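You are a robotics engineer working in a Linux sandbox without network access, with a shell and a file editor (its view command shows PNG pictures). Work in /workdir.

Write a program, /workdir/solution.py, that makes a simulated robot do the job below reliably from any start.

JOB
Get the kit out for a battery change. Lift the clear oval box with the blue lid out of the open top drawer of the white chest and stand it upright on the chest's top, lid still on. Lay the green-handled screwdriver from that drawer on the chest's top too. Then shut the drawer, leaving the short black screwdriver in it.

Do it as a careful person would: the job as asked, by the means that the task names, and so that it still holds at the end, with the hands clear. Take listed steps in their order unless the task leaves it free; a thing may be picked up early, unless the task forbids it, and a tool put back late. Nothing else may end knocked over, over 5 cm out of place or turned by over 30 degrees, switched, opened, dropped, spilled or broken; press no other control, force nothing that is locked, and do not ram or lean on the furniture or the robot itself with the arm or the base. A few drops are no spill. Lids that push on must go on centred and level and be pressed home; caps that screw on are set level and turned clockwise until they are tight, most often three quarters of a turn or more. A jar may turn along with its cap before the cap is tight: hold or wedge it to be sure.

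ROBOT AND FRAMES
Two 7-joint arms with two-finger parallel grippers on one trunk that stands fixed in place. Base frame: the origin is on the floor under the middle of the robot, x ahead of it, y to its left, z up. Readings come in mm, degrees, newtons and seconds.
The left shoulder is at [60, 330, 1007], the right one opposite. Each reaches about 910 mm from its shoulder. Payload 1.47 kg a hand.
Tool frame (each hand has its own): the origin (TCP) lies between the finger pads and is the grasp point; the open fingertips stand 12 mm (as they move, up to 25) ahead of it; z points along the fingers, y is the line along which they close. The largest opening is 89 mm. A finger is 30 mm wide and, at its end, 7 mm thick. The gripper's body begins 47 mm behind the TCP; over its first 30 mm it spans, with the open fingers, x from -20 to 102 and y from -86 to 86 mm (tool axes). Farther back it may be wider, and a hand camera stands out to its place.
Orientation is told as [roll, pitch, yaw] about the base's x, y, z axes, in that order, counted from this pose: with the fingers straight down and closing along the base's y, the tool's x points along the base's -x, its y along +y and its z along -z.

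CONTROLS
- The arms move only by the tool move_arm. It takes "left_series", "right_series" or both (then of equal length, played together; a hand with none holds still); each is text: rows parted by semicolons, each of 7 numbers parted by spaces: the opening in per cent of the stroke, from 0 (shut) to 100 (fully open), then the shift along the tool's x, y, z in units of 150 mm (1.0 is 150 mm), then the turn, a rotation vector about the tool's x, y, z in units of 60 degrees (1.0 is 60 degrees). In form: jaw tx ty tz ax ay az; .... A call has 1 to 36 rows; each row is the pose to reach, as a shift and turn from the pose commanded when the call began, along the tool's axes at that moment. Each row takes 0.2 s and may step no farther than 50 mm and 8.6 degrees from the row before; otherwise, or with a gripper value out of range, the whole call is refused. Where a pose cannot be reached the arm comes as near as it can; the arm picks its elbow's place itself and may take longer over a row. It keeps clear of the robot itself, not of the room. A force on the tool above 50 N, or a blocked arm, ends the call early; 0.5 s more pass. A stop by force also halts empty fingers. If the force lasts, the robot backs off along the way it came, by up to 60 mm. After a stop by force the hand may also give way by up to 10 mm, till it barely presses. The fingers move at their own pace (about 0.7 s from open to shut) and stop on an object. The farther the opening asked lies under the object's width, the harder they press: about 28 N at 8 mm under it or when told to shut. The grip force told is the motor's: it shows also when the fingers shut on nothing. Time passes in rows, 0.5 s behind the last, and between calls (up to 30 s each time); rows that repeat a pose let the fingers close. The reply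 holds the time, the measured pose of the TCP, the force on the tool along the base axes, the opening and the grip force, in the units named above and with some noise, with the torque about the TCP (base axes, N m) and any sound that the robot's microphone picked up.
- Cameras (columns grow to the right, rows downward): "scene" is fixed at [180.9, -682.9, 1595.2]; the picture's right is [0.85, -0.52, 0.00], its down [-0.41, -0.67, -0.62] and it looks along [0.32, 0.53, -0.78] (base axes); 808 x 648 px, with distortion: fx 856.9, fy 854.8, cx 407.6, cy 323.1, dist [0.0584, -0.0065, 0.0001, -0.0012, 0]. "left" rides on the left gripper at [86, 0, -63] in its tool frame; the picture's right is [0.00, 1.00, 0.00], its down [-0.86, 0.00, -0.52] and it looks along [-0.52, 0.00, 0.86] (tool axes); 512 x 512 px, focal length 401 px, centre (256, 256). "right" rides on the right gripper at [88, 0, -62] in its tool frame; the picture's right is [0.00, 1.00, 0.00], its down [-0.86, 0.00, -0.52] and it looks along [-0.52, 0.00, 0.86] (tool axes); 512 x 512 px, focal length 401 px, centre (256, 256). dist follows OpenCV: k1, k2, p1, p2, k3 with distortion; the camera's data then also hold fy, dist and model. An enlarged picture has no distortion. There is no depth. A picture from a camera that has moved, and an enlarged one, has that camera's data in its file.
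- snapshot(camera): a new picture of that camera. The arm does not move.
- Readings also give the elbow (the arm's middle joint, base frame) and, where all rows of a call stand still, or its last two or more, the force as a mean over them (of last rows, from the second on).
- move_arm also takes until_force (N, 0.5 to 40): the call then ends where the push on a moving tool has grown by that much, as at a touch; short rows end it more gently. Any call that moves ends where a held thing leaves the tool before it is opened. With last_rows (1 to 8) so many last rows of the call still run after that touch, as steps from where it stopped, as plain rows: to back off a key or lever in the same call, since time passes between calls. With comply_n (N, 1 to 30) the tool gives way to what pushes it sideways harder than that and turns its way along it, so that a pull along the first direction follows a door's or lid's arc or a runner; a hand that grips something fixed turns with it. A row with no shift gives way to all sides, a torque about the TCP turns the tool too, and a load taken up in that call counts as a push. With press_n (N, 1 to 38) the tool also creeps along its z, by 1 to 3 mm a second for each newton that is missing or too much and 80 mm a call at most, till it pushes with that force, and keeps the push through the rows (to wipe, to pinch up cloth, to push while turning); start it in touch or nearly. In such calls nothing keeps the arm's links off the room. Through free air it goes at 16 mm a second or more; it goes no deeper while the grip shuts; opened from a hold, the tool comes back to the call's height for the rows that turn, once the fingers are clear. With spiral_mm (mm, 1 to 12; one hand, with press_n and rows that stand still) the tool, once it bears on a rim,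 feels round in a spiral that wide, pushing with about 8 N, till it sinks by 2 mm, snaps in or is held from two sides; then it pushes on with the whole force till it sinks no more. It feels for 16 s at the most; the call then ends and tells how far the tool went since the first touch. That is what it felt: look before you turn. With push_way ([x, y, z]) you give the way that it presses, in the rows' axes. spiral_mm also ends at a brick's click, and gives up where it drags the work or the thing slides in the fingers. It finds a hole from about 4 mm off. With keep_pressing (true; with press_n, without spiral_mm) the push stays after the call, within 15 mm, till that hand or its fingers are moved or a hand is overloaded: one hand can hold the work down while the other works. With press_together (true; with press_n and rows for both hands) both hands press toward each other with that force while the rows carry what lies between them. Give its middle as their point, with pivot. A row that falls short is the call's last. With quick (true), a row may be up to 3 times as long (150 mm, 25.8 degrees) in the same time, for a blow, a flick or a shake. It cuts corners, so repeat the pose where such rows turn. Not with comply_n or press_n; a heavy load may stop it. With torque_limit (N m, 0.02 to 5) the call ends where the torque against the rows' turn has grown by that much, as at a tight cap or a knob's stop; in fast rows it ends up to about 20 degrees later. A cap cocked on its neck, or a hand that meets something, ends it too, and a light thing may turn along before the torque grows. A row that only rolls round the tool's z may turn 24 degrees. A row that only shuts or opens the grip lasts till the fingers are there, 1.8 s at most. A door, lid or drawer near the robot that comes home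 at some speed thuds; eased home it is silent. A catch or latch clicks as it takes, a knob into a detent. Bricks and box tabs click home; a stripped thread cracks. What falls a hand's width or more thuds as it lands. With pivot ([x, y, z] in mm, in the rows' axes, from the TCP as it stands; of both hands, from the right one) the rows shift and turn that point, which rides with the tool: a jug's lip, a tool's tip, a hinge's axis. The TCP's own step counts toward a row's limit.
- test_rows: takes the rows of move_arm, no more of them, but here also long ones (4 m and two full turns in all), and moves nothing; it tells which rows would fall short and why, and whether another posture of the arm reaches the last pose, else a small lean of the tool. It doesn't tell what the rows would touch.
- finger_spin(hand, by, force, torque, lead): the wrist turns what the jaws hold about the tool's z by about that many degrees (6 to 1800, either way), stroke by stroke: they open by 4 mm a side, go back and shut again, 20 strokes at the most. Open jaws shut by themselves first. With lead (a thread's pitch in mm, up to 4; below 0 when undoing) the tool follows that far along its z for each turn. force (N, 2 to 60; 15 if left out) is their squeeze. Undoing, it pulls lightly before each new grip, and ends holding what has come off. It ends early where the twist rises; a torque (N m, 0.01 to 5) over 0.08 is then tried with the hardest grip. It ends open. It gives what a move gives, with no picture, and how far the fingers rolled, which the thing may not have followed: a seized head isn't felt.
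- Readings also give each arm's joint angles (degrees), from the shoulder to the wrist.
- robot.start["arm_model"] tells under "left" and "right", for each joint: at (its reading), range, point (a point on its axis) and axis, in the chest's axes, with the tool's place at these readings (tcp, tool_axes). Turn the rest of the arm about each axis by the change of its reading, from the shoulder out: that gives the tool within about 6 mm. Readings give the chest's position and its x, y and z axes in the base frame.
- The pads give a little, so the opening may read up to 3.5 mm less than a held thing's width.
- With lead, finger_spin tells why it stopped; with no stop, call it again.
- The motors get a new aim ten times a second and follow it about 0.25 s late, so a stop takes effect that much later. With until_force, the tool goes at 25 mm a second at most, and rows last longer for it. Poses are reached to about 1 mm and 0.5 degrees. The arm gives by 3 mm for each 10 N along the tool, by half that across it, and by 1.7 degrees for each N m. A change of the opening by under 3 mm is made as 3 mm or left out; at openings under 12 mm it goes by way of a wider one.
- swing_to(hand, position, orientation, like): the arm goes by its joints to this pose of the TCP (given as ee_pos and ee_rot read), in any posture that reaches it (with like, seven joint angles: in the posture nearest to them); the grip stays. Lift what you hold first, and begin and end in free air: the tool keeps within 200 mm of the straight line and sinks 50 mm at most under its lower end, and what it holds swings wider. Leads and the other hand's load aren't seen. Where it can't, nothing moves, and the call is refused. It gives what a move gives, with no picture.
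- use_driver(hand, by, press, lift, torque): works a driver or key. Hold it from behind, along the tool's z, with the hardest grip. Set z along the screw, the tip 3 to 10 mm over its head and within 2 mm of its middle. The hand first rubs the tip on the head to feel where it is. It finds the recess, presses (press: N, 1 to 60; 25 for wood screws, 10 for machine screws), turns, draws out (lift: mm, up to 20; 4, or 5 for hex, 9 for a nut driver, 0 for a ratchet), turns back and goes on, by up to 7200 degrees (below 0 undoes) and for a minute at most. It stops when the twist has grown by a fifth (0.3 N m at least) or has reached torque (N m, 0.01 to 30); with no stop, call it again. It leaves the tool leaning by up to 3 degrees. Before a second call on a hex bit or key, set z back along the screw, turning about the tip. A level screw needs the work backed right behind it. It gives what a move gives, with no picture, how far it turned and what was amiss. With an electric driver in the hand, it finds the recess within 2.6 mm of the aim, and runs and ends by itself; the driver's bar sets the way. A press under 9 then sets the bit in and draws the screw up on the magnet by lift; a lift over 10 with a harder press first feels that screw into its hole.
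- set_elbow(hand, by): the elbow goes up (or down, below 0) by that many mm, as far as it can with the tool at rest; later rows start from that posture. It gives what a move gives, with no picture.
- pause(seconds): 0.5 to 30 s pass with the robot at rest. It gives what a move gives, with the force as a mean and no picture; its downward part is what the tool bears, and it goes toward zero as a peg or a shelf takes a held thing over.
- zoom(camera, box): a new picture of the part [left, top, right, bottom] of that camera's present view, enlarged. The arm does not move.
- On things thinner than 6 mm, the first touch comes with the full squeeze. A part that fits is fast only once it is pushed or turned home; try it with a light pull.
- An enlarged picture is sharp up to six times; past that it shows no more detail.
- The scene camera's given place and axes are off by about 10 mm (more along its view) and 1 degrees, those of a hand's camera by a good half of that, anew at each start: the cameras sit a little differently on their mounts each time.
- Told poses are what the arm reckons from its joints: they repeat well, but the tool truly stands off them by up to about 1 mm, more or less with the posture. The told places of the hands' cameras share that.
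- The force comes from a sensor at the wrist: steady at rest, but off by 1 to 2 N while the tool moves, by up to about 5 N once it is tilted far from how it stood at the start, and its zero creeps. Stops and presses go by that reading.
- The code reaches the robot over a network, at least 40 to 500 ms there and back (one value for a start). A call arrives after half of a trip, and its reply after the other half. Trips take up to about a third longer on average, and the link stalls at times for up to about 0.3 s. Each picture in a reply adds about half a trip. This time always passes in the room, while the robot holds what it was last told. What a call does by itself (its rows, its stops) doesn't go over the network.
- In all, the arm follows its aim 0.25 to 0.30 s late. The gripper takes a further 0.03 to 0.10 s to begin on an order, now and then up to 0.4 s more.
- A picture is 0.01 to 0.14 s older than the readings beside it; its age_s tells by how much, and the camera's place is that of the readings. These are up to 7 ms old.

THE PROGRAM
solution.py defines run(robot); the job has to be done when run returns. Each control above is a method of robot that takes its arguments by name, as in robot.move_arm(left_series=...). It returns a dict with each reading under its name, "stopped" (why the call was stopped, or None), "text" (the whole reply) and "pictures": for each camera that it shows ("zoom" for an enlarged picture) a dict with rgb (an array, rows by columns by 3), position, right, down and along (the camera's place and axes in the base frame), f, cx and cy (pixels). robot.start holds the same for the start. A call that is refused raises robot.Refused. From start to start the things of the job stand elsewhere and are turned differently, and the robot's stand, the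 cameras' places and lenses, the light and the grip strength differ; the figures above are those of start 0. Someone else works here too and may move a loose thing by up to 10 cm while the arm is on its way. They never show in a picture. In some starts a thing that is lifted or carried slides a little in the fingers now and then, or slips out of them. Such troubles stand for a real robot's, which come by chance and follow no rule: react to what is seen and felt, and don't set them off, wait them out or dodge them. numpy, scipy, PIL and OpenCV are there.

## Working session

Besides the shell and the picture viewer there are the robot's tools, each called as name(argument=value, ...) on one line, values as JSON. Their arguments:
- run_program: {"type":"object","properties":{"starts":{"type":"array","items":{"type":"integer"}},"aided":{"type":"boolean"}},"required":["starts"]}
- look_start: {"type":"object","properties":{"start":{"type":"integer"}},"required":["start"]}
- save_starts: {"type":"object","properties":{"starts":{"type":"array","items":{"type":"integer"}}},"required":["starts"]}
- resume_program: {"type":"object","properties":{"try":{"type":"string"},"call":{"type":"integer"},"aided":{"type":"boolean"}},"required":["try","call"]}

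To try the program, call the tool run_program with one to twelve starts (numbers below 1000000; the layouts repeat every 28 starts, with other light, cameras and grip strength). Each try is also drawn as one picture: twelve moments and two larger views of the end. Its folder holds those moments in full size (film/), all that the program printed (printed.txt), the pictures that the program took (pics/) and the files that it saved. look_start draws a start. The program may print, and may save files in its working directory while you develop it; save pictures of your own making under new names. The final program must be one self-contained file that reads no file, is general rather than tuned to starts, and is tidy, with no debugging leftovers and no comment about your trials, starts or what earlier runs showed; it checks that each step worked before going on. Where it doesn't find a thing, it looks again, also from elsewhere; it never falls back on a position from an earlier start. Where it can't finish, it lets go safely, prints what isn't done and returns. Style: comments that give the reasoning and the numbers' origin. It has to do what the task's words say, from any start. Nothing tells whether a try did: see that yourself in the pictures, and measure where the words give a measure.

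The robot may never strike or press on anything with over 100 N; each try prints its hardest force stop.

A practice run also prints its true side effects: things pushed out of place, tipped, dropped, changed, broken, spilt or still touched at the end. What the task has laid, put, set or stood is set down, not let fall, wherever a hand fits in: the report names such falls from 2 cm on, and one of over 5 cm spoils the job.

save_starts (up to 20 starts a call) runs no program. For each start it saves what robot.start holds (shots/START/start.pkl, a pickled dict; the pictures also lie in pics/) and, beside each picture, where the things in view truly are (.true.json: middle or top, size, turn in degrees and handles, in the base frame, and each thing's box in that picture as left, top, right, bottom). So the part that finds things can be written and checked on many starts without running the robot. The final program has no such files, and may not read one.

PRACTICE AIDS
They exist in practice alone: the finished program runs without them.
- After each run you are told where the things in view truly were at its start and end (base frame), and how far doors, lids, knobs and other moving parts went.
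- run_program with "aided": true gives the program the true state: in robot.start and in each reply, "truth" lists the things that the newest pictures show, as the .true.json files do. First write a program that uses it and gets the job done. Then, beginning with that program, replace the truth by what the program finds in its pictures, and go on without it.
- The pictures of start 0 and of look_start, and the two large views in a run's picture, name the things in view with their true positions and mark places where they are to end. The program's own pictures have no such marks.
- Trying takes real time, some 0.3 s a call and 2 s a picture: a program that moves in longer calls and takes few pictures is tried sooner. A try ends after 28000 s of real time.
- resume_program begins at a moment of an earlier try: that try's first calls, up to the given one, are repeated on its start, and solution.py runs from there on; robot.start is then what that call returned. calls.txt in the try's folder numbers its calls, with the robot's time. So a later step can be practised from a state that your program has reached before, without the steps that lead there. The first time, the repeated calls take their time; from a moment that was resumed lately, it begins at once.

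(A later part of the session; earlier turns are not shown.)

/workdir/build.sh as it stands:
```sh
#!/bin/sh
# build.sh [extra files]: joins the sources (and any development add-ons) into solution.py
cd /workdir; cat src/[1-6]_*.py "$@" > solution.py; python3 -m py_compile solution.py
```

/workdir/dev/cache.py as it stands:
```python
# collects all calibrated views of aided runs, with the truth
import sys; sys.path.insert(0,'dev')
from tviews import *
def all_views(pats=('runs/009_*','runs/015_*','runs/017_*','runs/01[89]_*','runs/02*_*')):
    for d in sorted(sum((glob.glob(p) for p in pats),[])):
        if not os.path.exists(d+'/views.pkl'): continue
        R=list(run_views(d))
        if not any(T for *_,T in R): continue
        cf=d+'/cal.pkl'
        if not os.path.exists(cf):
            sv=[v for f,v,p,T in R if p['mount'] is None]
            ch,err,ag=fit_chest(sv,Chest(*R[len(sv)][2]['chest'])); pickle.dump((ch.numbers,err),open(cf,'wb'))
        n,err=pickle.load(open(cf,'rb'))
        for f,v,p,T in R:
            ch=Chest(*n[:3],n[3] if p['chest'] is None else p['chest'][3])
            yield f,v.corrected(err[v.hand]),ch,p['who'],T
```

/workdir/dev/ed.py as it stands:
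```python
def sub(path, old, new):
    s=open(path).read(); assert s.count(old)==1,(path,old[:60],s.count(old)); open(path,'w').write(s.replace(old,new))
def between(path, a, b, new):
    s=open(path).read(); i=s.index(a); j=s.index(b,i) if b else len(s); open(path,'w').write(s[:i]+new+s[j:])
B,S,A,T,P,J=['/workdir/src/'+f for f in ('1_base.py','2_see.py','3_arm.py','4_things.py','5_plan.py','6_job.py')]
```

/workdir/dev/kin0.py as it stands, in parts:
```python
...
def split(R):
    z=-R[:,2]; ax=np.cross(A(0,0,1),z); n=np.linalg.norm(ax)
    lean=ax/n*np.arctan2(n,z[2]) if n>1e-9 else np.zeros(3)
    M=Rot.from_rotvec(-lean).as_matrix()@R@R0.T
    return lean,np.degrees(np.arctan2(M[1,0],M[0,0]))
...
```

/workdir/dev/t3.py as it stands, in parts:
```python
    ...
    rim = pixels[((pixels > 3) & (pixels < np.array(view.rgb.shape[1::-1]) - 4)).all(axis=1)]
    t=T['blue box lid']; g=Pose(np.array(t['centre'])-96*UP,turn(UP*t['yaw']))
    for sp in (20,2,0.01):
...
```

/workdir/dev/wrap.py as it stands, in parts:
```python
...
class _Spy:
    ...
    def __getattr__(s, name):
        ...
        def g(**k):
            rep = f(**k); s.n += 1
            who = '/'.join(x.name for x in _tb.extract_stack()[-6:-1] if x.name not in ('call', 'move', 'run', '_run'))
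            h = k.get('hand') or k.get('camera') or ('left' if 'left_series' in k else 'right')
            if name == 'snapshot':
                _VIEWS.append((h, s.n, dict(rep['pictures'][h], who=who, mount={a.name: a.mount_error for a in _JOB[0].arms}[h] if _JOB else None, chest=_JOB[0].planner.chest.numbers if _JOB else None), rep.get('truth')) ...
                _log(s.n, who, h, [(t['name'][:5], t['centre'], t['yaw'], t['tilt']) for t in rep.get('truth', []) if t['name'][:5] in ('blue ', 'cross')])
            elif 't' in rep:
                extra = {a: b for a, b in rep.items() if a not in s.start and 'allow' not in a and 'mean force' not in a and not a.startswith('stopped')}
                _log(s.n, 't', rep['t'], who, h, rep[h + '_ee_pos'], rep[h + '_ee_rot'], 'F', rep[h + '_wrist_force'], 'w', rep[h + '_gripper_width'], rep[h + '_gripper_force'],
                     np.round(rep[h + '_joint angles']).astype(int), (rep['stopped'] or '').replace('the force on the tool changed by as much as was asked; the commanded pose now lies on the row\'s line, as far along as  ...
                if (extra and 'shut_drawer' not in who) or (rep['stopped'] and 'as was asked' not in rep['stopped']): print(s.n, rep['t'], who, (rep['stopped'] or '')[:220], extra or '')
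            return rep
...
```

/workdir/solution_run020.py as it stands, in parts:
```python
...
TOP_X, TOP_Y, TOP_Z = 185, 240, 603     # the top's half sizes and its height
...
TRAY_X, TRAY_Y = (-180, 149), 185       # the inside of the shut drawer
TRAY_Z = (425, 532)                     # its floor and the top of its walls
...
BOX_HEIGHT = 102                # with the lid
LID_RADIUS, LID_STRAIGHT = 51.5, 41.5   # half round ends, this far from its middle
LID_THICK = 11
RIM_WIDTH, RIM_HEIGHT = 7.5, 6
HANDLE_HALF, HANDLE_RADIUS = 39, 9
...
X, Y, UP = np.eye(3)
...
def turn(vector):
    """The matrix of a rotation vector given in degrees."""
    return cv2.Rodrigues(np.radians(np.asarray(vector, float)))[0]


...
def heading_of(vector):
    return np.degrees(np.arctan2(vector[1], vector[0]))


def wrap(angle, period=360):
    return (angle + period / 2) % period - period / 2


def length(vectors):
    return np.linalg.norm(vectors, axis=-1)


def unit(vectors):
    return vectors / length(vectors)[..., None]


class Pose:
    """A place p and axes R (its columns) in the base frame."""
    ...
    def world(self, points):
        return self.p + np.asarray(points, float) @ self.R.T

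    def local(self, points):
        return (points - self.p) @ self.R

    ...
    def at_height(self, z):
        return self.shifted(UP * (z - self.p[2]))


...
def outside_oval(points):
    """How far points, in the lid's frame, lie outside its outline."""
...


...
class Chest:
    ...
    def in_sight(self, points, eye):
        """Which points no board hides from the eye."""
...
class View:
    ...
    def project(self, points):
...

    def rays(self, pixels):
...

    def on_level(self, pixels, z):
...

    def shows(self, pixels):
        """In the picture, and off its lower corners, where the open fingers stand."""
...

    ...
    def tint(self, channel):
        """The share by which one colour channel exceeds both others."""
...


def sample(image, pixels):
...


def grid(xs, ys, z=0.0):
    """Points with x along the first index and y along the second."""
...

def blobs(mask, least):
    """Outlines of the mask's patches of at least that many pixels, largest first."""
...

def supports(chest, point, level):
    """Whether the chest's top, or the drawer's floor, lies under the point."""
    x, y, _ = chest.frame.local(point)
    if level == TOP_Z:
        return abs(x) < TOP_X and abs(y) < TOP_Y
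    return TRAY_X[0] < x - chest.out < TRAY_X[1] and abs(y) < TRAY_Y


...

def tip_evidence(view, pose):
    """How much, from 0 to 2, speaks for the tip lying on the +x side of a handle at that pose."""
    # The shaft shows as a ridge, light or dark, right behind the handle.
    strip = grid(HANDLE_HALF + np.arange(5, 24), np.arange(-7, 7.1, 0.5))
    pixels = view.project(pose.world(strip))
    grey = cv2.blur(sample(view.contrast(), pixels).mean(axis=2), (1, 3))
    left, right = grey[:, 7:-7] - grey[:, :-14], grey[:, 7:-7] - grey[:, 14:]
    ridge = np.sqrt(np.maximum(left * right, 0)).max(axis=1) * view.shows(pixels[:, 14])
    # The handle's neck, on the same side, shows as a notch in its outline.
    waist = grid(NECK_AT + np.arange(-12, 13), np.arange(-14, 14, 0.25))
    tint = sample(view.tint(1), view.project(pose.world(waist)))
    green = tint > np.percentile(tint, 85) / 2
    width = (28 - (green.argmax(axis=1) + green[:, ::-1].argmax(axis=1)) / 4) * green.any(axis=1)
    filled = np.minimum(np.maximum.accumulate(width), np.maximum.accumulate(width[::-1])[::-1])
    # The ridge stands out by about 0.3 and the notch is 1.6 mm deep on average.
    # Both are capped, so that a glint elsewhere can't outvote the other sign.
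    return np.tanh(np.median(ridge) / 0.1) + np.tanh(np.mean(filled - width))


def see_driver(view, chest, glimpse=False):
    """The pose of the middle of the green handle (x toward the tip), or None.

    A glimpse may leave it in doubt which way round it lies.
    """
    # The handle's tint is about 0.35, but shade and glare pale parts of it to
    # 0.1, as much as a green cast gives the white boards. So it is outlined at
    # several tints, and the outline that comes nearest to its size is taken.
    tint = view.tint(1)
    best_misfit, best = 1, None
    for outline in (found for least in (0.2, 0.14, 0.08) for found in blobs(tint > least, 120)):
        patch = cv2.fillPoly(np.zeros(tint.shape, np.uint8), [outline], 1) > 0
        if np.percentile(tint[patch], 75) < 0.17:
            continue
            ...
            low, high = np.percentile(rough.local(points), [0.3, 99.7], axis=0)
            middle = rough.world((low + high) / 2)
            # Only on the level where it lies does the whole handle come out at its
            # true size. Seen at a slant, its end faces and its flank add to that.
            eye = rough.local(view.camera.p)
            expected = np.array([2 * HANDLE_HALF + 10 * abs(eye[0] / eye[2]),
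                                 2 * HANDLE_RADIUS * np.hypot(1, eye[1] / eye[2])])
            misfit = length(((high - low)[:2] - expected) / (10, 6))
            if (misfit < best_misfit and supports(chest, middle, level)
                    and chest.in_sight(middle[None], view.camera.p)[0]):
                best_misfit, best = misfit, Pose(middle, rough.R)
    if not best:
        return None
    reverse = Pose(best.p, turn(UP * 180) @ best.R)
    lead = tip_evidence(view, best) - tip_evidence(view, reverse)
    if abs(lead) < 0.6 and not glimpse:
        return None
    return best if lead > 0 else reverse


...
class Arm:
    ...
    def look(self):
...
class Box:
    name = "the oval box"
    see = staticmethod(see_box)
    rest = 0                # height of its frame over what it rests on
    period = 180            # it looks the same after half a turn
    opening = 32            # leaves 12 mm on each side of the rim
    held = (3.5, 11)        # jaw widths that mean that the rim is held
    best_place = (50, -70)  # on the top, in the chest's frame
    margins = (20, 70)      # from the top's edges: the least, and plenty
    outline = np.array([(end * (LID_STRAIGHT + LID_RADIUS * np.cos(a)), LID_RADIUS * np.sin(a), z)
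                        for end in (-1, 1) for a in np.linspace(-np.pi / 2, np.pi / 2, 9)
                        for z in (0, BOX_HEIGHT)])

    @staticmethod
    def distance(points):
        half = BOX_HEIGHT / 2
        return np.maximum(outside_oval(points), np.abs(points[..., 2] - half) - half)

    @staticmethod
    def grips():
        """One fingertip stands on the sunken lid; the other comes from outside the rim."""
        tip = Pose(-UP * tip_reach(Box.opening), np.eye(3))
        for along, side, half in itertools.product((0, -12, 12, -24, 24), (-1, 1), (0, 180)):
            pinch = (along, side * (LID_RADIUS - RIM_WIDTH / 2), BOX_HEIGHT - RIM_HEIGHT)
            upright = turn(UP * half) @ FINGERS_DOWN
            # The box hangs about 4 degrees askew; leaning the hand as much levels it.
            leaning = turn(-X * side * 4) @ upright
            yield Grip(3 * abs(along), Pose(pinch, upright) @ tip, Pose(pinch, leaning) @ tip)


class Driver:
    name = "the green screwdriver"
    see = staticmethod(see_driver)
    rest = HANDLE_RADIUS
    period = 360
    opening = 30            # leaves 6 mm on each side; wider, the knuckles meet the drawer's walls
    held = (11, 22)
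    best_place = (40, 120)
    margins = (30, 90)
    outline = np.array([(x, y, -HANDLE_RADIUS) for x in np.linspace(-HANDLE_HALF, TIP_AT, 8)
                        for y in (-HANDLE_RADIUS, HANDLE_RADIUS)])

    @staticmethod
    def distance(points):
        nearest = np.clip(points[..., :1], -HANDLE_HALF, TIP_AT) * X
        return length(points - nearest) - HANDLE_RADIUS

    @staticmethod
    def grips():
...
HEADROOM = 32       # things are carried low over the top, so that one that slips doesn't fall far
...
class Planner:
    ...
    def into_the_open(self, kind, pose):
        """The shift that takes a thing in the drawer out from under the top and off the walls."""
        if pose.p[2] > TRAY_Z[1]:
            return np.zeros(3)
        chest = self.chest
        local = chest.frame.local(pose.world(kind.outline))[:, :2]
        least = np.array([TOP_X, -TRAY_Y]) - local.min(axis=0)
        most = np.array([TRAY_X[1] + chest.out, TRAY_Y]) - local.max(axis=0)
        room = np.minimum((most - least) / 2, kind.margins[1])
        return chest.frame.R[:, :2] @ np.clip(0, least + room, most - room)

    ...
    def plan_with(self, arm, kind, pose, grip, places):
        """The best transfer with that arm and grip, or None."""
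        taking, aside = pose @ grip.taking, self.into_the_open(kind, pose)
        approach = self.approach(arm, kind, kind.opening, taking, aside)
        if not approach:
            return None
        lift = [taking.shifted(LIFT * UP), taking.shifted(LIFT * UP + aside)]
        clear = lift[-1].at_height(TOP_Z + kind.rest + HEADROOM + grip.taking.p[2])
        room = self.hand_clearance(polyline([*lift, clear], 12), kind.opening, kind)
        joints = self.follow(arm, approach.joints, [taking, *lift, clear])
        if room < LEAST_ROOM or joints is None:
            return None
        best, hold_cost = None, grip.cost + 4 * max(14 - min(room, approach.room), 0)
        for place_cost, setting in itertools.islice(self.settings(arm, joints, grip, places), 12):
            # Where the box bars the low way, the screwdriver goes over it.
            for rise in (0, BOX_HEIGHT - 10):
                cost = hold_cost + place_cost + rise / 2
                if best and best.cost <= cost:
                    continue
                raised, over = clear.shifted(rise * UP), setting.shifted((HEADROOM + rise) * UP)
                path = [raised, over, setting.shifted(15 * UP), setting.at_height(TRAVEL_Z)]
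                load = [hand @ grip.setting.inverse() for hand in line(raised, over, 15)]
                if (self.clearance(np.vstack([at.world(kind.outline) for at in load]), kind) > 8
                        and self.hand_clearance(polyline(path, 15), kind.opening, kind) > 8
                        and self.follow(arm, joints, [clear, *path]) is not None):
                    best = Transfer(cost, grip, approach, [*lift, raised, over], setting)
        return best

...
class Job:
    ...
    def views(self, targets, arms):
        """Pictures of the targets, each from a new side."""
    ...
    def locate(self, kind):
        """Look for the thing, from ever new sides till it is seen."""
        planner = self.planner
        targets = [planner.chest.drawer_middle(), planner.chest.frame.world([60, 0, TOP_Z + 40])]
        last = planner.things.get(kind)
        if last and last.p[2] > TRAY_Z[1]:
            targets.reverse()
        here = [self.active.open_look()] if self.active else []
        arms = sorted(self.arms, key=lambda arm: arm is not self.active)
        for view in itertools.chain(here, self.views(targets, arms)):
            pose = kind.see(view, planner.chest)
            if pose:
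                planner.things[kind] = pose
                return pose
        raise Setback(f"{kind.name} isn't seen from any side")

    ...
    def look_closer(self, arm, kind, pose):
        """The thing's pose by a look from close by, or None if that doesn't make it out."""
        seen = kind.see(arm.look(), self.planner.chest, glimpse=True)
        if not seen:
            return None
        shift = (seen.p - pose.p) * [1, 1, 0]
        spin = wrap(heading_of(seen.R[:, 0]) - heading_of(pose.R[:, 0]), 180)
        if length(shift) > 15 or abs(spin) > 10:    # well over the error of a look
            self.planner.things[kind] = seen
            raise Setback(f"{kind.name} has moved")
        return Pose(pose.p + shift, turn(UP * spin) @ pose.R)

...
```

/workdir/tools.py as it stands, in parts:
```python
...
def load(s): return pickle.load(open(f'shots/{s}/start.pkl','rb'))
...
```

```bash
cd /workdir && cat > dev/e8.py <<'EOF'
import sys; sys.path.insert(0,'dev')
from ed import *
between(S,'def supports(chest','def tip_evidence','''def supports(chest, point):
    """Whether the chest's top, or the drawer's floor, lies under the point."""
    x, y, z = chest.frame.local(point)
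    if z > TRAY_Z[1]:
        return abs(x) < TOP_X and abs(y) < TOP_Y
    return TRAY_X[0] < x - chest.out < TRAY_X[1] and abs(y) < TRAY_Y


class LidOutline:
    """Where a view is blue, and the pixels round that."""

    def __init__(self, view):
        # The lid's tint is 0.55 and more, that of the drawer's lilac lining under 0.25.
        self.view, self.blue = view, (view.tint(2) > 0.42).astype(np.uint8)
        self.pixels = np.concatenate([np.empty((0, 2)), *blobs(self.blue, 300)])[::3]
        inside = (self.pixels > 3) & (self.pixels < np.array(self.blue.shape[::-1]) - 4)
        self.rays = view.rays(self.pixels[inside.all(axis=1)])

    def hits(self, pose):
        """Where its rays meet the levels of the lid's two edges, in the frame of such a box."""
        levels = BOX_HEIGHT - np.array([1.0, LID_THICK])[:, None, None]     # the upper is rounded
        eye, ways = pose.local(self.view.camera.p), self.rays @ pose.R
        return eye + ways * (levels - eye[2]) / np.minimum(ways[:, 2:], -0.01)

    def gaps(self, pose):
        """How far its pixels lie outside the lid of such a box."""
        return outside_oval(self.hits(pose)).min(axis=0)

    def agreement(self, pose):
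        """The share of the lid that shows as it would; 0 if the pose is refuted or left open."""
        gaps = self.gaps(pose)
        fits = np.abs(gaps) < 2.5
        # It takes 30 mm each of a straight side and of a round end to fix its place and turn.
        bands = np.unique((np.abs(self.hits(pose)[0, fits, 0]) - LID_STRAIGHT) // 5)
        if (gaps > 3).mean() > 0.02 or min((bands < 0).sum(), (bands >= 0).sum()) < 6:
            return 0
        face = grid(np.arange(-90, 91, 10), np.arange(-45, 46, 10), BOX_HEIGHT)
        spots = self.view.project(pose.world(face[outside_oval(face) < 0]))
        return min((sample(self.blue, spots) * self.view.shows(spots)).mean(), fits.mean())


def fit_lid(outlines, guess, height_play=0.01, lean_play=0.01):
    """The pose of the box whose lid fits the outlines; unless given play, it rests as guessed."""
    def pose_of(numbers):
        return guess @ Pose(numbers[:3], turn(numbers[3:]))

    def misfit(numbers, scale):
        # Blue can end inside the outline, where something hides the lid, but not outside it.
        gaps = np.concatenate([outline.gaps(pose_of(numbers)) for outline in outlines]) / scale
        return np.append(np.where(gaps > 0, gaps, np.tanh(gaps)),
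                         numbers[2:5] / (height_play, lean_play, lean_play))

    numbers = np.zeros(6)
    for scale in (8.0, 1.5):
        numbers = least_squares(misfit, numbers, args=(scale,), max_nfev=30).x
    return pose_of(numbers)


def see_box(views, chest, expected=None):
    """The pose of the middle of the standing box's foot (x along it) in the last view, or None.

    Most of the lid must show, or a toppled box could pass. In the drawer it may
    lean on a screwdriver, which only a second view from elsewhere tells. Where
    it is expected, a glimpse will do, and it is taken to lean as it did.
    """
    view, outline = views[-1], LidOutline(views[-1])
    earlier = [LidOutline(other) for other in views if length(other.camera.p - view.camera.p) > 90]
    second = [other for other in earlier if len(other.rays) > 70][-1:]      # half an outline
    levels = (TOP_Z, TRAY_Z[0]) if second else (TOP_Z,)
    rests = [expected] if expected else [Pose(level * UP, np.eye(3)) for level in levels]
    best_count, best = 0, None
    for rest, heading in itertools.product(rests, (0, 45, 90, 135)):
        lid = rest.world(BOX_HEIGHT * UP)
        if len(outline.rays) < 30 or view.camera.p[2] < lid[2] + 50:
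            continue
        flat = view.on_level(outline.pixels, lid[2])[:, :2].astype(np.float32)
        shift = np.append(cv2.minAreaRect(flat)[0] - lid[:2], 0)
        guess = Pose(rest.p + shift, rest.R @ turn(UP * heading))
        used = [outline, *second]
        pose = fit_lid(used, guess, 2, 5 if second else 0.01)
        # Its height is told within 8 mm and its lean within 3 degrees.
        rise = rest.local(pose.p)[2]
        if abs(rise) < 8 and pose.R[:, 2] @ rest.R[:, 2] > np.cos(np.radians(3)):
            used = [outline]
            pose = fit_lid(used, guess)
        count = (np.abs(outline.gaps(pose)) < 2.5).sum()
        if (count > best_count and -8 < rise < 2 * HANDLE_RADIUS + 8 and supports(chest, pose.p)
                and all(each.agreement(pose) > 0.2 for each in used)
                and (expected or outline.agreement(pose) > 0.6)):
            best_count, best = count, pose
    return best


''')
sub(S,'''def see_driver(view, chest, glimpse=False):
    """The pose of the middle of the green handle (x toward the tip), or None.

    A glimpse may leave it in doubt which way round it lies.
    """
''','''def see_driver(views, chest, expected=None):
    """The pose of the middle of the green handle (x toward the tip) in the last view, or None.

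    Where it is expected, the view may leave it in doubt which way round it lies.
    """
    view = views[-1]
''')
sub(S,'supports(chest, middle, level)','supports(chest, middle)')
sub(S,'and not glimpse:','and not expected:')
sub(T,'''    margins = (20, 70)      # from the top's edges: the least, and plenty
''','''    margins = (20, 70)      # from the top's edges: the least, and plenty
    berth = 35              # from the boards as it rises; more would take it over its neighbours
''')
sub(T,'''    margins = (30, 90)
''','''    margins = (30, 90)
    berth = 90
''')
sub(P,'(most - least) / 2, kind.margins[1])','(most - least) / 2, kind.berth)')
sub(P,'''        clear = lift[-1].at_height(TOP_Z + kind.rest + HEADROOM + grip.taking.p[2])
''','''        # A thing that leans is righted as it rises.
        righted = Pose(lift[-1].p, turn(UP * heading_of(pose.R[:, 0])) @ grip.taking.R)
        clear = righted.at_height(TOP_Z + kind.rest + HEADROOM + grip.taking.p[2])
''')
sub(J,'''        for view in itertools.chain(here, self.views(targets, arms)):
            pose = kind.see(view, planner.chest)
''','''        views = []
        for view in itertools.chain(here, self.views(targets, arms)):
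            views.append(view)
            pose = kind.see(views, planner.chest)
''')
sub(J,'kind.see(arm.look(), self.planner.chest, glimpse=True)','kind.see([arm.look()], self.planner.chest, expected=pose)')
EOF
python3 dev/e8.py && cat > dev/resume.py <<'EOF'

# ---- resumed practice (not part of the final file)
_run3 = run
def run(robot):
    first = _pickle.load(open('/workdir/shots/%d/start.pkl' % _START, 'rb')); now = robot.start
    class R:
        start = first; Refused = robot.Refused
        def __getattr__(s, n): return getattr(robot, n)
    init = Job.__init__
    def patched(s, r):
        init(s, r); s.arms[0].readings.update({k: v for k, v in now.items() if k != 'pictures'})
    Job.__init__ = patched
    _run3(R())
EOF
echo "_START=20" > dev/st.py; ./build.sh dev/wrap.py dev/st.py dev/resume.py
cat > dev/t10.py <<'EOF'
# two-view box fit over the cached aided views
import sys; sys.path.insert(0,'dev')
from cache import *
from collections import Counter,defaultdict
C=Counter(); E=defaultdict(list); hist=[]; lastd=None; lastt=None; miss=[]
_f=fit_lid; FREE=[]
def fit_lid(o,g,*a):
    p=_f(o,g,*a)
    if a and len(o)>1 and all(x.agreement(p)>0.2 for x in o) and o[0].agreement(p)>0.6: FREE.append(p)
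    return p
for f,v,ch,who,T in all_views(sys.argv[1:]):
    t=T.get('blue box lid'); d=f.split('/')[1]; g='take' in who
    if d!=lastd or (t and lastt and length(np.subtract(t['centre'],lastt['centre']))>2): hist=[]
    lastd=d; lastt=t or lastt
    if g and (not t or v.tool.p[2]<500): continue
    exp=Pose([*np.add(t['centre'][:2],2),425 if t['centre'][2]<600 else 603],turn(UP*(t['yaw']+2))) if g else None
    if not g: hist.append(v)
    FREE.clear(); t0=time.time(); s=see_box([v] if g else hist[-4:],ch,exp); E['time'].append([time.time()-t0])
    if not t:
        if s and 'oval box' not in T: print('FALSE',f)
        continue
    lid=Pose(t['centre'],turn(UP*t['yaw'])).world(Box.outline[1::2]-96*UP)
    vis=(v.shows(v.project(lid))&ch.in_sight(lid,v.camera.p)).mean()
    C[g,t['tilt']>5,bool(vis>0.75),bool(s)]+=1
    if not s and (vis>0.75 or g) and t['tilt']<30: miss.append((f,g,len(hist)))
    if s:
        tilt=np.degrees(np.arccos(min(s.R[2,2],1)))
        e=np.append(s.world(96*UP)-t['centre'],[wrap(heading_of(s.R[:,0])-t['yaw'],180),tilt-t['tilt']])
        E[g,t['tilt']>5].append(e)
        if tilt>0.5 or t['tilt']>3 or np.abs(e).max()>6: print(f,who[-25:],'tilt',t['tilt'],e)
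        if FREE:
            p=min(FREE,key=lambda p:length(p.p-s.p)); E['free',t['tilt']>5].append([p.world(96*UP)[2]-t['centre'][2],np.degrees(np.arccos(min(p.R[2,2],1)))-t['tilt']])
for k in sorted(C): print('glimpse,tilted,visible,seen',k,C[k])
for k,e in E.items(): e=np.array(e); print(k,len(e),'mean',e.mean(0),'sd',e.std(0),'max',np.abs(e).max(0))
print(miss)
EOF
ls runs | tr '\n' ' '; time python3 dev/t10.py 'runs/015_*' 'runs/022_*'
```

```text
002_start2 003_start14 004_start3 005_start0 005_start11 005_start6 006_start0 006_start1 007_start1 008_start0 008_start2 008_start3 008_start4 008_start5 008_start6 008_start7 008_start8 009_start10 009_start11 009_start12 009_start13 009_start14 009_start15 009_start28 009_start29 009_start30 009_start31 009_start32 009_start9 010_start33 010_start34 010_start35 010_start36 010_start37 010_start38 010_start39 010_start40 010_start41 010_start42 010_start43 010_start56 011_start5 012_start5 013_start5 014_start5 015_start84 015_start87 015_start88 015_start90 015_start91 015_start94 015_start97 015_start99 017_start112 017_start115 017_start116 017_start117 017_start118 017_start119 017_start122 017_start125 018_start112 018_start116 018_start117 018_start119 018_start120 018_start122 018_start125 018_start127 019_start123 019_start124 020_start16 020_start17 020_start18 020_start19 020_start20 020_start21 020_start22 020_start23 020_start24 020_start25 020_start26 020_start27 022_start20 022_start23 runs/015_start84/pics/014_right.png g/survey/views/look tilt 0 [-1.  -1.2  1.5  0.6  6.2]
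runs/015_start84/pics/018_left.png g/survey/views/look tilt 0 [-1.1 -1.9 -1.4 -0.3  7.9]
runs/015_start84/pics/021_left.png g/survey/views/look tilt 0 [-0.9  0.6 -1.   0.4  4.2]
runs/015_start84/pics/022_left.png >/bring_out/g/locate/look tilt 0 [-0.9  0.6 -1.   0.6  4.2]
runs/015_start84/pics/075_right.png g_out/g/locate/views/look tilt 0 [ 0.  -2.2 -1.1  0.4  3.3]
runs/015_start87/pics/014_right.png g/survey/views/look tilt 0 [ 0.7 -1.   1.1  0.5  3.4]
runs/015_start87/pics/018_left.png g/survey/views/look tilt 0 [-0.2  0.   2.8  0.9  7.2]
runs/015_start87/pics/021_left.png g/survey/views/look tilt 0 [-1.9 -0.9  0.2  1.   3.1]
runs/015_start87/pics/022_left.png >/bring_out/g/locate/look tilt 0 [-2.  -1.   0.5  1.1  3.3]
runs/015_start88/pics/013_right.png g/survey/views/look tilt 0 [-1.3 -1.7  2.3 -0.9  6. ]
runs/015_start88/pics/017_left.png g/survey/views/look tilt 0 [-2.7 -0.8  1.  -1.2  9.1]
runs/015_start88/pics/020_left.png g/survey/views/look tilt 0 [-1.9  0.4  1.2 -0.6  4.7]
runs/015_start88/pics/021_left.png >/bring_out/g/locate/look tilt 0 [-1.9  0.4  1.2 -0.6  4.9]
runs/015_start90/pics/014_right.png g/survey/views/look tilt 0 [-0.8 -0.3  1.9  0.4  4.6]
runs/015_start90/pics/018_left.png g/survey/views/look tilt 0 [-1.5  0.6  1.6  0.1  7.1]
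runs/015_start90/pics/021_left.png g/survey/views/look tilt 0 [-1.2  0.3  1.5  0.8  3.6]
runs/015_start90/pics/022_left.png >/bring_out/g/locate/look tilt 0 [-1.2  0.3  1.6  0.8  3.7]
runs/015_start91/pics/011_right.png g/survey/views/look tilt 0 [-2.3 -0.6  0.  -1.   6.6]
runs/015_start91/pics/014_right.png g/survey/views/look tilt 0 [-2.   0.2 -0.4 -0.1  5.8]
runs/015_start91/pics/018_left.png g/survey/views/look tilt 0 [-0.4 -1.4  2.1  0.5 11.2]
runs/015_start91/pics/021_left.png g/survey/views/look tilt 0 [-2.2 -0.8  0.6 -0.1  7.6]
runs/015_start91/pics/022_left.png >/bring_out/g/locate/look tilt 0 [-2.3 -0.8  1.  -0.1  9.3]
runs/015_start94/pics/014_right.png g/survey/views/look tilt 0 [0.1 0.7 1.2 0.1 9.8]
runs/015_start94/pics/021_left.png g/survey/views/look tilt 0 [ 0.2  1.6 -0.1  1.   4.9]
runs/015_start94/pics/022_left.png >/bring_out/g/locate/look tilt 0 [ 0.2  1.6 -0.1  1.   5. ]
runs/015_start94/pics/066_left.png >/bring_out/g/locate/look tilt 0 [-0.4  1.4 -4.3  0.1  3.5]
runs/015_start97/pics/013_right.png g/survey/views/look tilt 0 [ 0.5  0.3  2.8 -0.9  6.5]
runs/015_start97/pics/017_left.png g/survey/views/look tilt 0 [ 0.7 -0.1  0.3 -0.1 12.3]
runs/015_start97/pics/020_left.png g/survey/views/look tilt 0 [ 1.4  0.7  1.5 -0.2  6.5]
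runs/015_start97/pics/021_left.png >/bring_out/g/locate/look tilt 0 [ 1.4  0.7  1.6 -0.2  6.6]
runs/015_start97/pics/034_right.png r/take/g/look_closer/look tilt 0 [  0.4  20.8   0.  -26.2   0. ]
runs/015_start99/pics/014_right.png g/survey/views/look tilt 0 [-0.5 -1.9  1.4 -0.1  5.9]
runs/015_start99/pics/018_left.png g/survey/views/look tilt 0 [-0.7 -0.5  1.7 -0.5  7.2]
runs/015_start99/pics/021_left.png g/survey/views/look tilt 0 [-0.9 -1.1 -0.3  0.4  3.4]
runs/015_start99/pics/022_left.png >/bring_out/g/locate/look tilt 0 [-1.  -1.1 -0.2  0.5  3.5]
runs/022_start20/pics/013_right.png rvey/views/open_look/look tilt 0 [ 0.1  0.5 -0.  -0.1  4.8]
runs/022_start20/pics/017_left.png rvey/views/open_look/look tilt 0 [-1.   0.9  2.   0.5  7.1]
runs/022_start20/pics/020_left.png rvey/views/open_look/look tilt 0 [-1.5  0.4  0.   0.4  4.3]
runs/022_start20/pics/021_left.png t/g/locate/open_look/look tilt 0 [-1.6  0.5  0.1  0.4  4.3]
runs/022_start23/pics/013_right.png rvey/views/open_look/look tilt 0 [ 0.2  1.   1.8 -0.2  5. ]
runs/022_start23/pics/017_left.png rvey/views/open_look/look tilt 0 [-0.2  2.   0.2 -0.7  6.8]
runs/022_start23/pics/020_left.png rvey/views/open_look/look tilt 0 [ 0.6  1.7  0.1 -0.   3.5]
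runs/022_start23/pics/021_left.png t/g/locate/open_look/look tilt 0 [ 0.6  1.7 -0.2 -0.1  3.3]
glimpse,tilted,visible,seen (False, False, False, False) 51
glimpse,tilted,visible,seen (False, False, False, True) 20
glimpse,tilted,visible,seen (False, False, True, False) 14
glimpse,tilted,visible,seen (False, False, True, True) 61
glimpse,tilted,visible,seen (True, False, False, False) 3
glimpse,tilted,visible,seen (True, False, False, True) 23
time 188 mean [0.2] sd [0.1] max [0.4]
(False, False) 81 mean [-0.8 -0.1  0.3  0.2  3. ] sd [1.2 1.4 1.  0.8 3.3] max [ 4.8  3.3  4.3  3.2 12.3]
(True, False) 23 mean [-0.3  0.5 -0.3 -1.1 -0.2] sd [1.4 4.7 0.5 5.5 0.4] max [ 2.6 20.8  1.  26.2  1. ]
[('runs/015_start87/pics/011_right.png', False, 1), ('runs/015_start87/pics/045_left.png', False, 1), ('runs/015_start87/pics/046_left.png', False, 2), ('runs/015_start87/pics/076_right.png', False, 5), ('runs/015_start88/pics/010_right.png', False, 1), ('runs/015_start90/pics/011_right.png', False, 1), ('runs/015_start90/pics/033_left.png', True, 0), ('runs/015_start90/pics/076_right.png', False, 5), ('runs/015_start91/pics/007_left.png', False, 1), ('runs/015_start91/pics/008_right.png', False, 2), ('runs/015_start94/pics/007_left.png', False, 1), ('runs/015_start97/pics/010_right.png', False, 1), ('runs/022_start20/pics/010_right.png', False, 1), ('runs/022_start20/pics/034_right.png', True, 5), ('runs/022_start20/pics/042_right.png', False, 1), ('runs/022_start20/pics/053_right.png', True, 1), ('runs/022_start23/pics/010_right.png', False, 1)]
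real	0m49.530s
user	0m49.858s
sys	0m0.616s
```

```bash
cd /workdir && cat > dev/t11.py <<'EOF'
# the lid's true outline, fitted over many calibrated far views
import sys; sys.path.insert(0,'dev')
from cache import *
D=[]
for f,v,ch,who,T in all_views(['runs/009_*','runs/015_*','runs/017_*','runs/022_*']):
    t=T.get('blue box lid')
    if not t or t['tilt']>0: continue
    z=425 if t['centre'][2]<600 else 603
    if abs(t['centre'][2]-96-z)>1: continue
    o=LidOutline(v)
    if len(o.rays)<100: continue
    p=fit_lid([o],Pose([*t['centre'][:2],z],turn(UP*t['yaw'])))
    if o.agreement(p)>0.85: o.blue=None; o.view.rgb=None; D.append((o,p))
pickle.dump([(o.view.camera.p,o.rays,p.p,p.R) for o,p in D],open('/tmp/lids.pkl','wb'))
print(len(D))
EOF
python3 dev/t11.py; cat > dev/t12.py <<'EOF'
import sys; sys.path.insert(0,'dev')
from tviews import *
D=pickle.load(open('/tmp/lids.pkl','rb'))
eye=np.vstack([np.tile(Pose(p,R).local(e),(len(r),1)) for e,r,p,R in D]); ways=np.vstack([r@R for e,r,p,R in D]); idx=np.concatenate([[i]*len(d[1]) for i,d in enumerate(D)])
def gaps(q,sh):
    h=eye+ways*(np.array([q[2],q[3]])[:,None,None]-eye[:,2:])/ways[:,2:]
    h=h[...,:2]-sh[idx]
    d=np.stack([np.sign(h[...,0])*np.maximum(np.abs(h[...,0])-q[1],0),h[...,1]],-1); g=length(d)-np.array([q[0],q[0]+q[4]])[:,None]; k=g.argmin(0); a=np.arange(len(k))
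    return g[k,a],unit(d[k,a]),h[k,a]
def res(q):
    sh=np.zeros((len(D),2))
    for _ in range(2):
        g,n,h=gaps(q,sh)
        for i in range(len(D)): m=(idx==i)&(np.abs(g)<3); sh[i]+=np.linalg.lstsq(n[m],g[m],rcond=None)[0]
    return gaps(q,sh)
q0=np.array([51.5,41.5,101,91,0]); g,n,h=res(q0); print('rms',np.tanh(g).std())
sl=np.degrees(np.arctan(((eye[:,:2]-h)*n).sum(1)/(eye[:,2]-96)))
for a in range(-50,50,10):
    m=(sl>=a)&(sl<a+10)&(np.abs(g)<3); print('slant',a,m.sum(),round(g[m].mean(),2),round(g[m].std(),2))
ax=np.abs(h[:,0])
for a in range(0,95,8):
    m=(ax>=a)&(ax<a+8)&(np.abs(g)<3); print('x',a,m.sum(),round(g[m].mean(),2),round(g[m].std(),2))
r=least_squares(lambda q:np.append(np.tanh(res(q)[0]),5*(q[2]+q[3]-192)),q0,max_nfev=8); print(r.x,np.tanh(res(r.x)[0]).std())
EOF
python3 dev/t12.py
```

```text
125
rms 0.58033118057954
slant -50 244 -0.02 0.95
slant -40 2140 -0.64 1.03
slant -30 3381 -0.59 0.9
slant -20 4362 -0.45 0.86
slant -10 4336 -0.63 0.89
slant 0 3319 -0.52 0.89
slant 10 1836 -0.99 0.86
slant 20 545 -1.41 0.59
slant 30 0 nan nan
slant 40 0 nan nan
x 0 1331 -1.4 0.41
x 8 1357 -1.37 0.43
x 16 1326 -1.35 0.44
x 24 1350 -1.38 0.47
x 32 1350 -1.37 0.49
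x 40 1370 -1.38 0.52
x 48 1390 -1.16 0.55
x 56 1419 -0.83 0.51
x 64 1522 -0.47 0.51
x 72 1700 -0.12 0.51
x 80 2178 0.18 0.49
x 88 3870 0.53 0.51
[ 50.1  43.5 100.8  91.7   0.2] 0.4103798847359861/workdir/dev/t12.py:19: RuntimeWarning: Mean of empty slice.
  m=(sl>=a)&(sl<a+10)&(np.abs(g)<3); print('slant',a,m.sum(),round(g[m].mean(),2),round(g[m].std(),2))
numpy/_core/_methods.py:144: RuntimeWarning: invalid value encountered in scalar divide
  ret = ret.dtype.type(ret / rcount)
numpy/_core/_methods.py:222: RuntimeWarning: Degrees of freedom <= 0 for slice
  ret = _var(a, axis=axis, dtype=dtype, out=out, ddof=ddof,
numpy/_core/_methods.py:180: RuntimeWarning: invalid value encountered in divide
  arrmean = um.true_divide(arrmean, div, out=arrmean,
numpy/_core/_methods.py:214: RuntimeWarning: invalid value encountered in scalar divide
  ret = ret.dtype.type(ret / rcount)
```

```bash
cd /workdir && python3 - <<'EOF'
import sys; sys.path.insert(0,'dev')
from ed import *
sub(B,'LID_RADIUS, LID_STRAIGHT = 51.5, 41.5','LID_RADIUS, LID_STRAIGHT = 50.2, 43.5')
sub(B,'LID_THICK = 11','LID_THICK = 10')
EOF
./build.sh dev/wrap.py dev/st.py dev/resume.py; python3 dev/t10.py 'runs/009_*' 'runs/015_*' 'runs/022_*'
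```

```text
runs/009_start12/pics/014_right.png g/survey/views/look tilt 0 [ 1.7 -1.  -0.4 -1.5  3.6]
runs/009_start9/pics/018_left.png g/survey/views/look tilt 0 [ 0.6 -2.2 -1.4  0.5  3.1]
runs/015_start87/pics/018_left.png g/survey/views/look tilt 0 [-0.4 -1.6  2.   0.4  3.9]
runs/015_start91/pics/018_left.png g/survey/views/look tilt 0 [-0.5 -0.8  0.5  0.2  4.8]
runs/015_start97/pics/034_right.png r/take/g/look_closer/look tilt 0 [ -0.1  20.5   0.  -26.6   0. ]
glimpse,tilted,visible,seen (False, False, False, False) 75
glimpse,tilted,visible,seen (False, False, False, True) 44
glimpse,tilted,visible,seen (False, False, True, False) 18
glimpse,tilted,visible,seen (False, False, True, True) 116
glimpse,tilted,visible,seen (True, False, False, False) 2
glimpse,tilted,visible,seen (True, False, False, True) 36
time 329 mean [0.2] sd [0.1] max [0.4]
(False, False) 160 mean [-0.9 -0.1  0.   0.1  0.1] sd [1.3 1.3 0.2 0.4 0.6] max [5.5 4.  2.  2.  4.8]
(True, False) 36 mean [-0.7  0.3 -0.2 -0.9 -0.2] sd [1.5 3.9 0.4 4.4 0.4] max [ 4.  20.5  1.  26.6  1. ]
[('runs/009_start10/pics/007_left.png', False, 1), ('runs/009_start12/pics/011_right.png', False, 1), ('runs/009_start13/pics/010_right.png', False, 1), ('runs/009_start14/pics/010_right.png', False, 1), ('runs/009_start29/pics/011_right.png', False, 1), ('runs/009_start30/pics/011_right.png', False, 1), ('runs/009_start31/pics/010_right.png', False, 1), ('runs/009_start32/pics/010_right.png', False, 1), ('runs/009_start9/pics/011_right.png', False, 1), ('runs/015_start87/pics/011_right.png', False, 1), ('runs/015_start88/pics/010_right.png', False, 1), ('runs/015_start90/pics/011_right.png', False, 1), ('runs/015_start91/pics/007_left.png', False, 1), ('runs/015_start94/pics/007_left.png', False, 1), ('runs/015_start94/pics/035_right.png',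 True, 0), ('runs/015_start97/pics/010_right.png', False, 1), ('runs/022_start20/pics/010_right.png', False, 1), ('runs/022_start20/pics/042_right.png', False, 1), ('runs/022_start20/pics/053_right.png', True, 1), ('runs/022_start23/pics/010_right.png', False, 1)]
```

resume_program(try="020_start20", call=31, aided=true)

```text
start 20: the program ran to its end; ended at 293 s after 81 calls; force stops 0; side effects: none; picture: runs/023_start20/film.png
truly, at the start (base frame, mm): oval box middle [601.0, 156.0, 474.0], turned -51.0 degrees; drawer chest top top [765.0, -140.0, 603.0], turned -135.0 degrees; cross-head screwdriver middle [586.0, 32.0, 434.0], turned -42.0 degrees; top drawer middle [522.0, 104.0, 464.0], slid to 300.0 (shut 0.0, open 300.0); stubby flat screwdriver middle [565.0, -86.0, 434.0], turned -43.0 degrees; drawer lock middle [571.0, 323.0, 561.0], turned to -0.0 degrees (shut 0.0, open 90.0)
truly, at the end (base frame, mm): oval box middle [686.0, -112.0, 652.0], turned -135.0 degrees; drawer chest top top [765.0, -140.0, 603.0], turned -135.0 degrees; cross-head screwdriver middle [761.0, -232.0, 612.0], turned 45.0 degrees; top drawer middle [734.0, -108.0, 464.0], slid to -0.0 (shut 0.0, open 300.0); blue box lid middle [686.0, -112.0, 699.0], turned -135.0 degrees
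truly, parts that move: top drawer slides from 0 (shut) to 300 (open) mm: 300 at the start, -0 to 300 on the way, -0 at the end; drawer lock turns from 0 (shut) to 90 (open) degrees: -0 at the start, -0 to -0 on the way, -0 at the end; locking bar slides from 0 (shut) to 4 (open) mm: -0 at the start, -0 to -0 on the way, -0 at the end; middle drawer slides from 0 (shut) to 300 (open) mm: 0 at the start, 0 to 0 on the way, 0 at the end; bottom drawer slides from 0 (shut) to 300 (open) mm: 0 at the start, 0 to 0 on the way, 0 at the end
[719.0, -104.0, 613.0], 'size': [50.0, 14.0, 14.0], 'yaw': -134.0, 'tilt': 95, 'foot_top_z': [606.0, 621.0]}, {'name': 'zinc-carbon battery', 'centre': [682.0, -159.0, 613.0], 'size': [50.0, 14.0, 14.0], 'yaw': -141.0, 'tilt': 144, 'foot_top_z': [603.0, 623.0]}, {'name': 'drawer lock', 'centre': [784.0, 111.0, 561.0], 'moves': 'turns', 'axis': [0.71, -0.71, 0.0], 'pivot': [765.0, 128.0, 561.0], 'now': -0.0, 'shut_open': [0.0, 90.0]}]}
79 290.1 views/attempt/swing/swing  {'truth': [{'name': 'oval box', 'centre': [686.0, -112.0, 652.0], 'size': [179.0, 96.0, 98.0], 'yaw': -135.0, 'tilt': 0, 'foot_top_z': [603.0, 701.0]}, {'name': 'drawer chest top', 'top': [765.0, -140.0, 603.0], 'size': [420.0, 320.0], 'yaw': -135.0}, {'name': 'cross-head screwdriver', 'centre': [761.0, -232.0, 612.0], 'size': [170.0, 18.0, 18.0], 'yaw': 45.0, 'tilt': 0, 'foot_top_z': [603.0, 621.0]}, {'name': 'top drawer', 'centre': [734.0, -108.0, 464.0], 'handles': [[608.0, 14.0, 492.0]], 'moves': 'slides', 'axis': [-0.71, 0.71, 0.0], 'now': -0.0, 'shut_open': [0.0, 300.0]}, {'name': 'blue box lid', 'centre': [686.0, -112.0, 699.0], 'size': [186.0, 103.0, 11.0], 'yaw': -135.0, 'tilt': 0, 'foot_top_z': [694.0, 705.0]}, {'name': 'zinc-carbon battery', 'centre': [719.0, -104.0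, 613.0], 'size': [50.0, 14.0, 14.0], 'yaw': -134.0, 'tilt': 95, 'foot_top_z': [606.0, 621.0]}, {'name': 'zinc-carbon battery', 'centre': [724.0, -119.0, 613.0], 'size': [50.0, 14.0, 14.0], 'yaw': -134.0, 'tilt': 147, 'foot_top_z': [603.0, 623.0]}, {'name': 'zinc-carbon battery', 'centre': [682.0, -159.0, 613.0], 'size': [50.0, 14.0, 14.0], 'yaw': -141.0, 'tilt': 144, 'foot_top_z': [603.0, 623.0]}]}
The box and the green screwdriver are on the chest's top, and the drawer is shut.
81 293.3 park/swing  {'truth': [{'name': 'oval box', 'centre': [686.0, -112.0, 652.0], 'size': [179.0, 96.0, 98.0], 'yaw': -135.0, 'tilt': 0, 'foot_top_z': [603.0, 701.0]}, {'name': 'drawer chest top', 'top': [765.0, -140.0, 603.0], 'size': [420.0, 320.0], 'yaw': -135.0}, {'name': 'cross-head screwdriver', 'centre': [761.0, -232.0, 612.0], 'size': [170.0, 18.0, 18.0], 'yaw': 45.0, 'tilt': 0, 'foot_top_z': [603.0, 621.0]}, {'name': 'top drawer', 'centre': [734.0, -108.0, 464.0], 'handles': [[608.0, 14.0, 492.0]], 'moves': 'slides', 'axis': [-0.71, 0.71, 0.0], 'now': -0.0, 'shut_open': [0.0, 300.0]}, {'name': 'blue box lid', 'centre': [686.0, -112.0, 699.0], 'size': [186.0, 103.0, 11.0], 'yaw': -135.0, 'tilt': 0, 'foot_top_z': [694.0, 705.0]}]}
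```

```bash
cd /workdir && sed -i "s/if a not in s.start and/if a not in s.start and a != 'truth' and/" dev/wrap.py; sed "s/{'truth.*//" runs/023_start20/log.txt | sed -n 12,50p | cut -c1-250
```

```text
12 t 111.1 views/attempt/swing/swing left [554.7, 120.3, 811.0] [0.2, 17.1, -117.3] F [0.0, -0.3, 0.1] w 88.9 0.0 [ 35  25  -7 112 -20  45 106]  
13 g/survey/views/open_look/look left [('cross', [586.0, 29.0, 434.0], -43.0, 1), ('blue ', [577.0, 109.0, 530.0], -49.0, 19)]
14 t 116.1 views/attempt/swing/swing left [520.3, 49.2, 810.8] [0.3, 17.0, 63.0] F [0.6, 0.2, -0.2] w 88.9 0.0 [  19   26    8  111   19   46 -105]  
15 g/survey/views/open_look/look left [('cross', [586.0, 29.0, 434.0], -43.0, 1), ('blue ', [577.0, 109.0, 530.0], -49.0, 19)]
  >> survey (array([ 762.1, -137.4,  135. ,  298.2]), [array([ 0.9, -0.3,  2.3, -0.3, -0.2, -0.6]), array([-1.4,  3.2, -0.1, -0.2,  0.6,  0.7])]) (27.1s)
16 bring_out/g/locate/open_look/look left [('cross', [586.0, 29.0, 434.0], -43.0, 1), ('blue ', [577.0, 109.0, 530.0], -49.0, 19)]
17 t 122.9 views/attempt/swing/swing left [554.9, 122.0, 810.2] [-0.1, 17.1, -117.1] F [0.2, -0.1, -0.1] w 88.9 0.0 [ 35  25  -7 112 -20  45 106]  
18 g/locate/views/open_look/look left [('cross', [586.0, 29.0, 434.0], -43.0, 1), ('blue ', [577.0, 109.0, 530.0], -49.0, 19)]
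  >> locate ('the oval box', '[549.9  89.4 438. ] -48.3') (5.7s)
  >> plan_transfer ('left', 44, 0, 78, array([  0. , -46.5, 120.6]), array([ 0.,  0., -1.]), '[ 73.  40. 603.] 90.0') (0.1s)
19 t 125.0 take/come_near/swing/swing left [551.4, 96.0, 800.8] [-19.5, 0.9, -48.3] F [0.5, -0.2, -0.5] w 88.9 0.0 [ 17  33   3  99  17  59 141]  
20 t 127.8 take/come_near/go left [550.7, 96.5, 648.5] [-19.1, 1.0, -48.3] F [-0.1, 0.0, 0.4] w 32.4 0.0 [ 18  52   3  96  20  44 136]  
21 t 131.0 come_near/creep/go left [555.7, 91.2, 593.1] [-19.6, 0.9, -48.3] F [0.4, -0.2, -0.4] w 32.4 0.2 [ 18  61   4  89  20  42 135]  
22 transfer/take/g/look_closer/look left [('cross', [586.0, 29.0, 434.0], -43.0, 1), ('blue ', [577.0, 109.0, 530.0], -49.0, 19)]
  >> look_closer [551.7  82.3 438. ] -42.2 (0.8s)
23 t 132.8 take/creep/go left [555.3, 82.5, 585.9] [-19.4, 1.0, -42.1] F [0.0, -0.3, 0.4] w 32.4 0.1 [ 18  62   4  90  23  39 139]  
24 t 138.4 transfer/take/touch left [551.4, 77.5, 567.5] [-19.3, 1.0, -42.1] F [0.3, -0.5, 1.4] w 32.4 0.0 [ 18  64   5  89  22  37 140] stopped in row 25 (left hand): TOUCH 
25 t 140.8 transfer/take/set_jaws left [550.6, 76.7, 567.5] [-19.4, 1.1, -42.1] F [0.3, 0.3, 0.1] w 7.6 28.2 [ 18  64   5  89  22  37 140]  
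26 transfer/take/g/look_closer/look left [('cross', [586.0, 28.0, 434.0], -42.0, 0), ('blue ', [573.0, 108.0, 530.0], -42.0, 16)]
  >> look_closer None (0.9s)
27 t 143.3 carry/creep/go left [544.1, 90.7, 594.5] [-19.3, 0.9, -48.3] F [0.4, -0.4, -1.3] w 7.6 27.8 [ 17  59   4  93  20  40 135]  
28 t 149.7 transfer/carry/go left [648.2, -80.3, 755.0] [4.1, 0.0, -135.1] F [0.3, -0.1, -0.8] w 7.6 27.9 [31 64  8 55 -7 58 82]  
29 t 151.3 set_down/lower/touch left [647.3, -80.6, 738.4] [4.1, -0.1, -135.1] F [0.5, -0.3, -1.0] w 7.6 28.2 [31 65  8 55 -7 56 82]  
30 t 154.3 set_down/lower/touch left [648.3, -81.5, 725.6] [4.0, 0.2, -135.0] F [0.4, -0.2, 1.0] w 7.6 27.5 [31 67  7 53 -7 56 83] stopped in row 12 (left hand): TOUCH 
31 t 155.7 attempt/transfer/set_jaws left [647.4, -80.9, 725.6] [4.0, 0.2, -135.0] F [0.3, -0.6, 0.1] w 32.4 0.0 [31 67  7 54 -7 55 83]  
32 t 157.4 attempt/withdraw/go left [646.8, -79.2, 753.6] [4.1, 0.2, -135.0] F [0.5, -0.4, -0.1] w 32.4 0.1 [31 63  7 56 -7 57 83]  
33 t 159.0 attempt/withdraw/go left [645.0, -79.8, 798.9] [4.0, 0.2, -135.1] F [0.7, 0.3, 0.0] w 32.4 0.0 [31 59  7 56 -7 61 82]  
34 t 160.6 locate/open_look/set_jaws left [645.6, -80.0, 800.0] [3.8, 0.2, -135.0] F [0.2, -0.3, 0.1] w 88.9 0.1 [31 60  7 55 -6 62 82]  
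35 bring_out/g/locate/open_look/look left [('cross', [586.0, 28.0, 434.0], -42.0, 0), ('blue ', [686.0, -112.0, 699.0], -135.0, 0)]
  >> locate ('the oval box', '[ 683.1 -111.2  603. ] 44.7') (1.9s)
36 bring_out/g/locate/open_look/look left [('cross', [586.0, 28.0, 434.0], -42.0, 0), ('blue ', [686.0, -112.0, 699.0], -135.0, 0)]
  >> locate ('the green screwdriver', '[546.7  60.4 434. ] -41.6') (0.7s)
  >> plan_transfer ('right', 92, 0.0, 13, array([10. ,  0. , 15.7]), array([ 0.,  0., -1.]), '[-67. 120. 612.] -90.0') (5.2s)
37 t 169.1 come_near/swing/park/swing left [319.9, 269.7, 900.1] [0.1, -0.2, -54.9] F [0.0, -0.6, 0.3] w 88.9 0.1 [ 12 -38   1 161   1  56 138]  
38 t 171.6 take/come_near/swing/swing right [505.3, 103.5, 800.3] [0.1, 0.0, 138.6] F [0.2, 0.0, -0.1] w 88.9 0.0 [44 40  0 88  0 52 86]  
39 t 174.4 take/come_near/go right [505.1, 103.3, 647.8] [0.0, 0.0, 138.6] F [0.0, -0.1, 0.2] w 29.5 0.0 [44 58  0 85  0 37 86]  
40 t 182.2 come_near/creep/go right [513.8, 93.1, 485.2] [0.0, 0.0, 138.1] F [0.0, 0.0, -0.1] w 29.5 0.0 [43 85  0 63  1 32 84]  
41 t 185.3 come_near/creep/go right [554.2, 53.7, 478.4] [0.0, 0.0, 138.6] F [0.2, 0.0, -0.1] w 29.5 0.0 [38 88  0 59  0 34 79]  
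42 transfer/take/g/look_closer/look right [('cross', [586.0, 28.0, 434.0], -42.0, 0), ('blue ', [686.0, -112.0, 699.0], -135.0, 0)]
```

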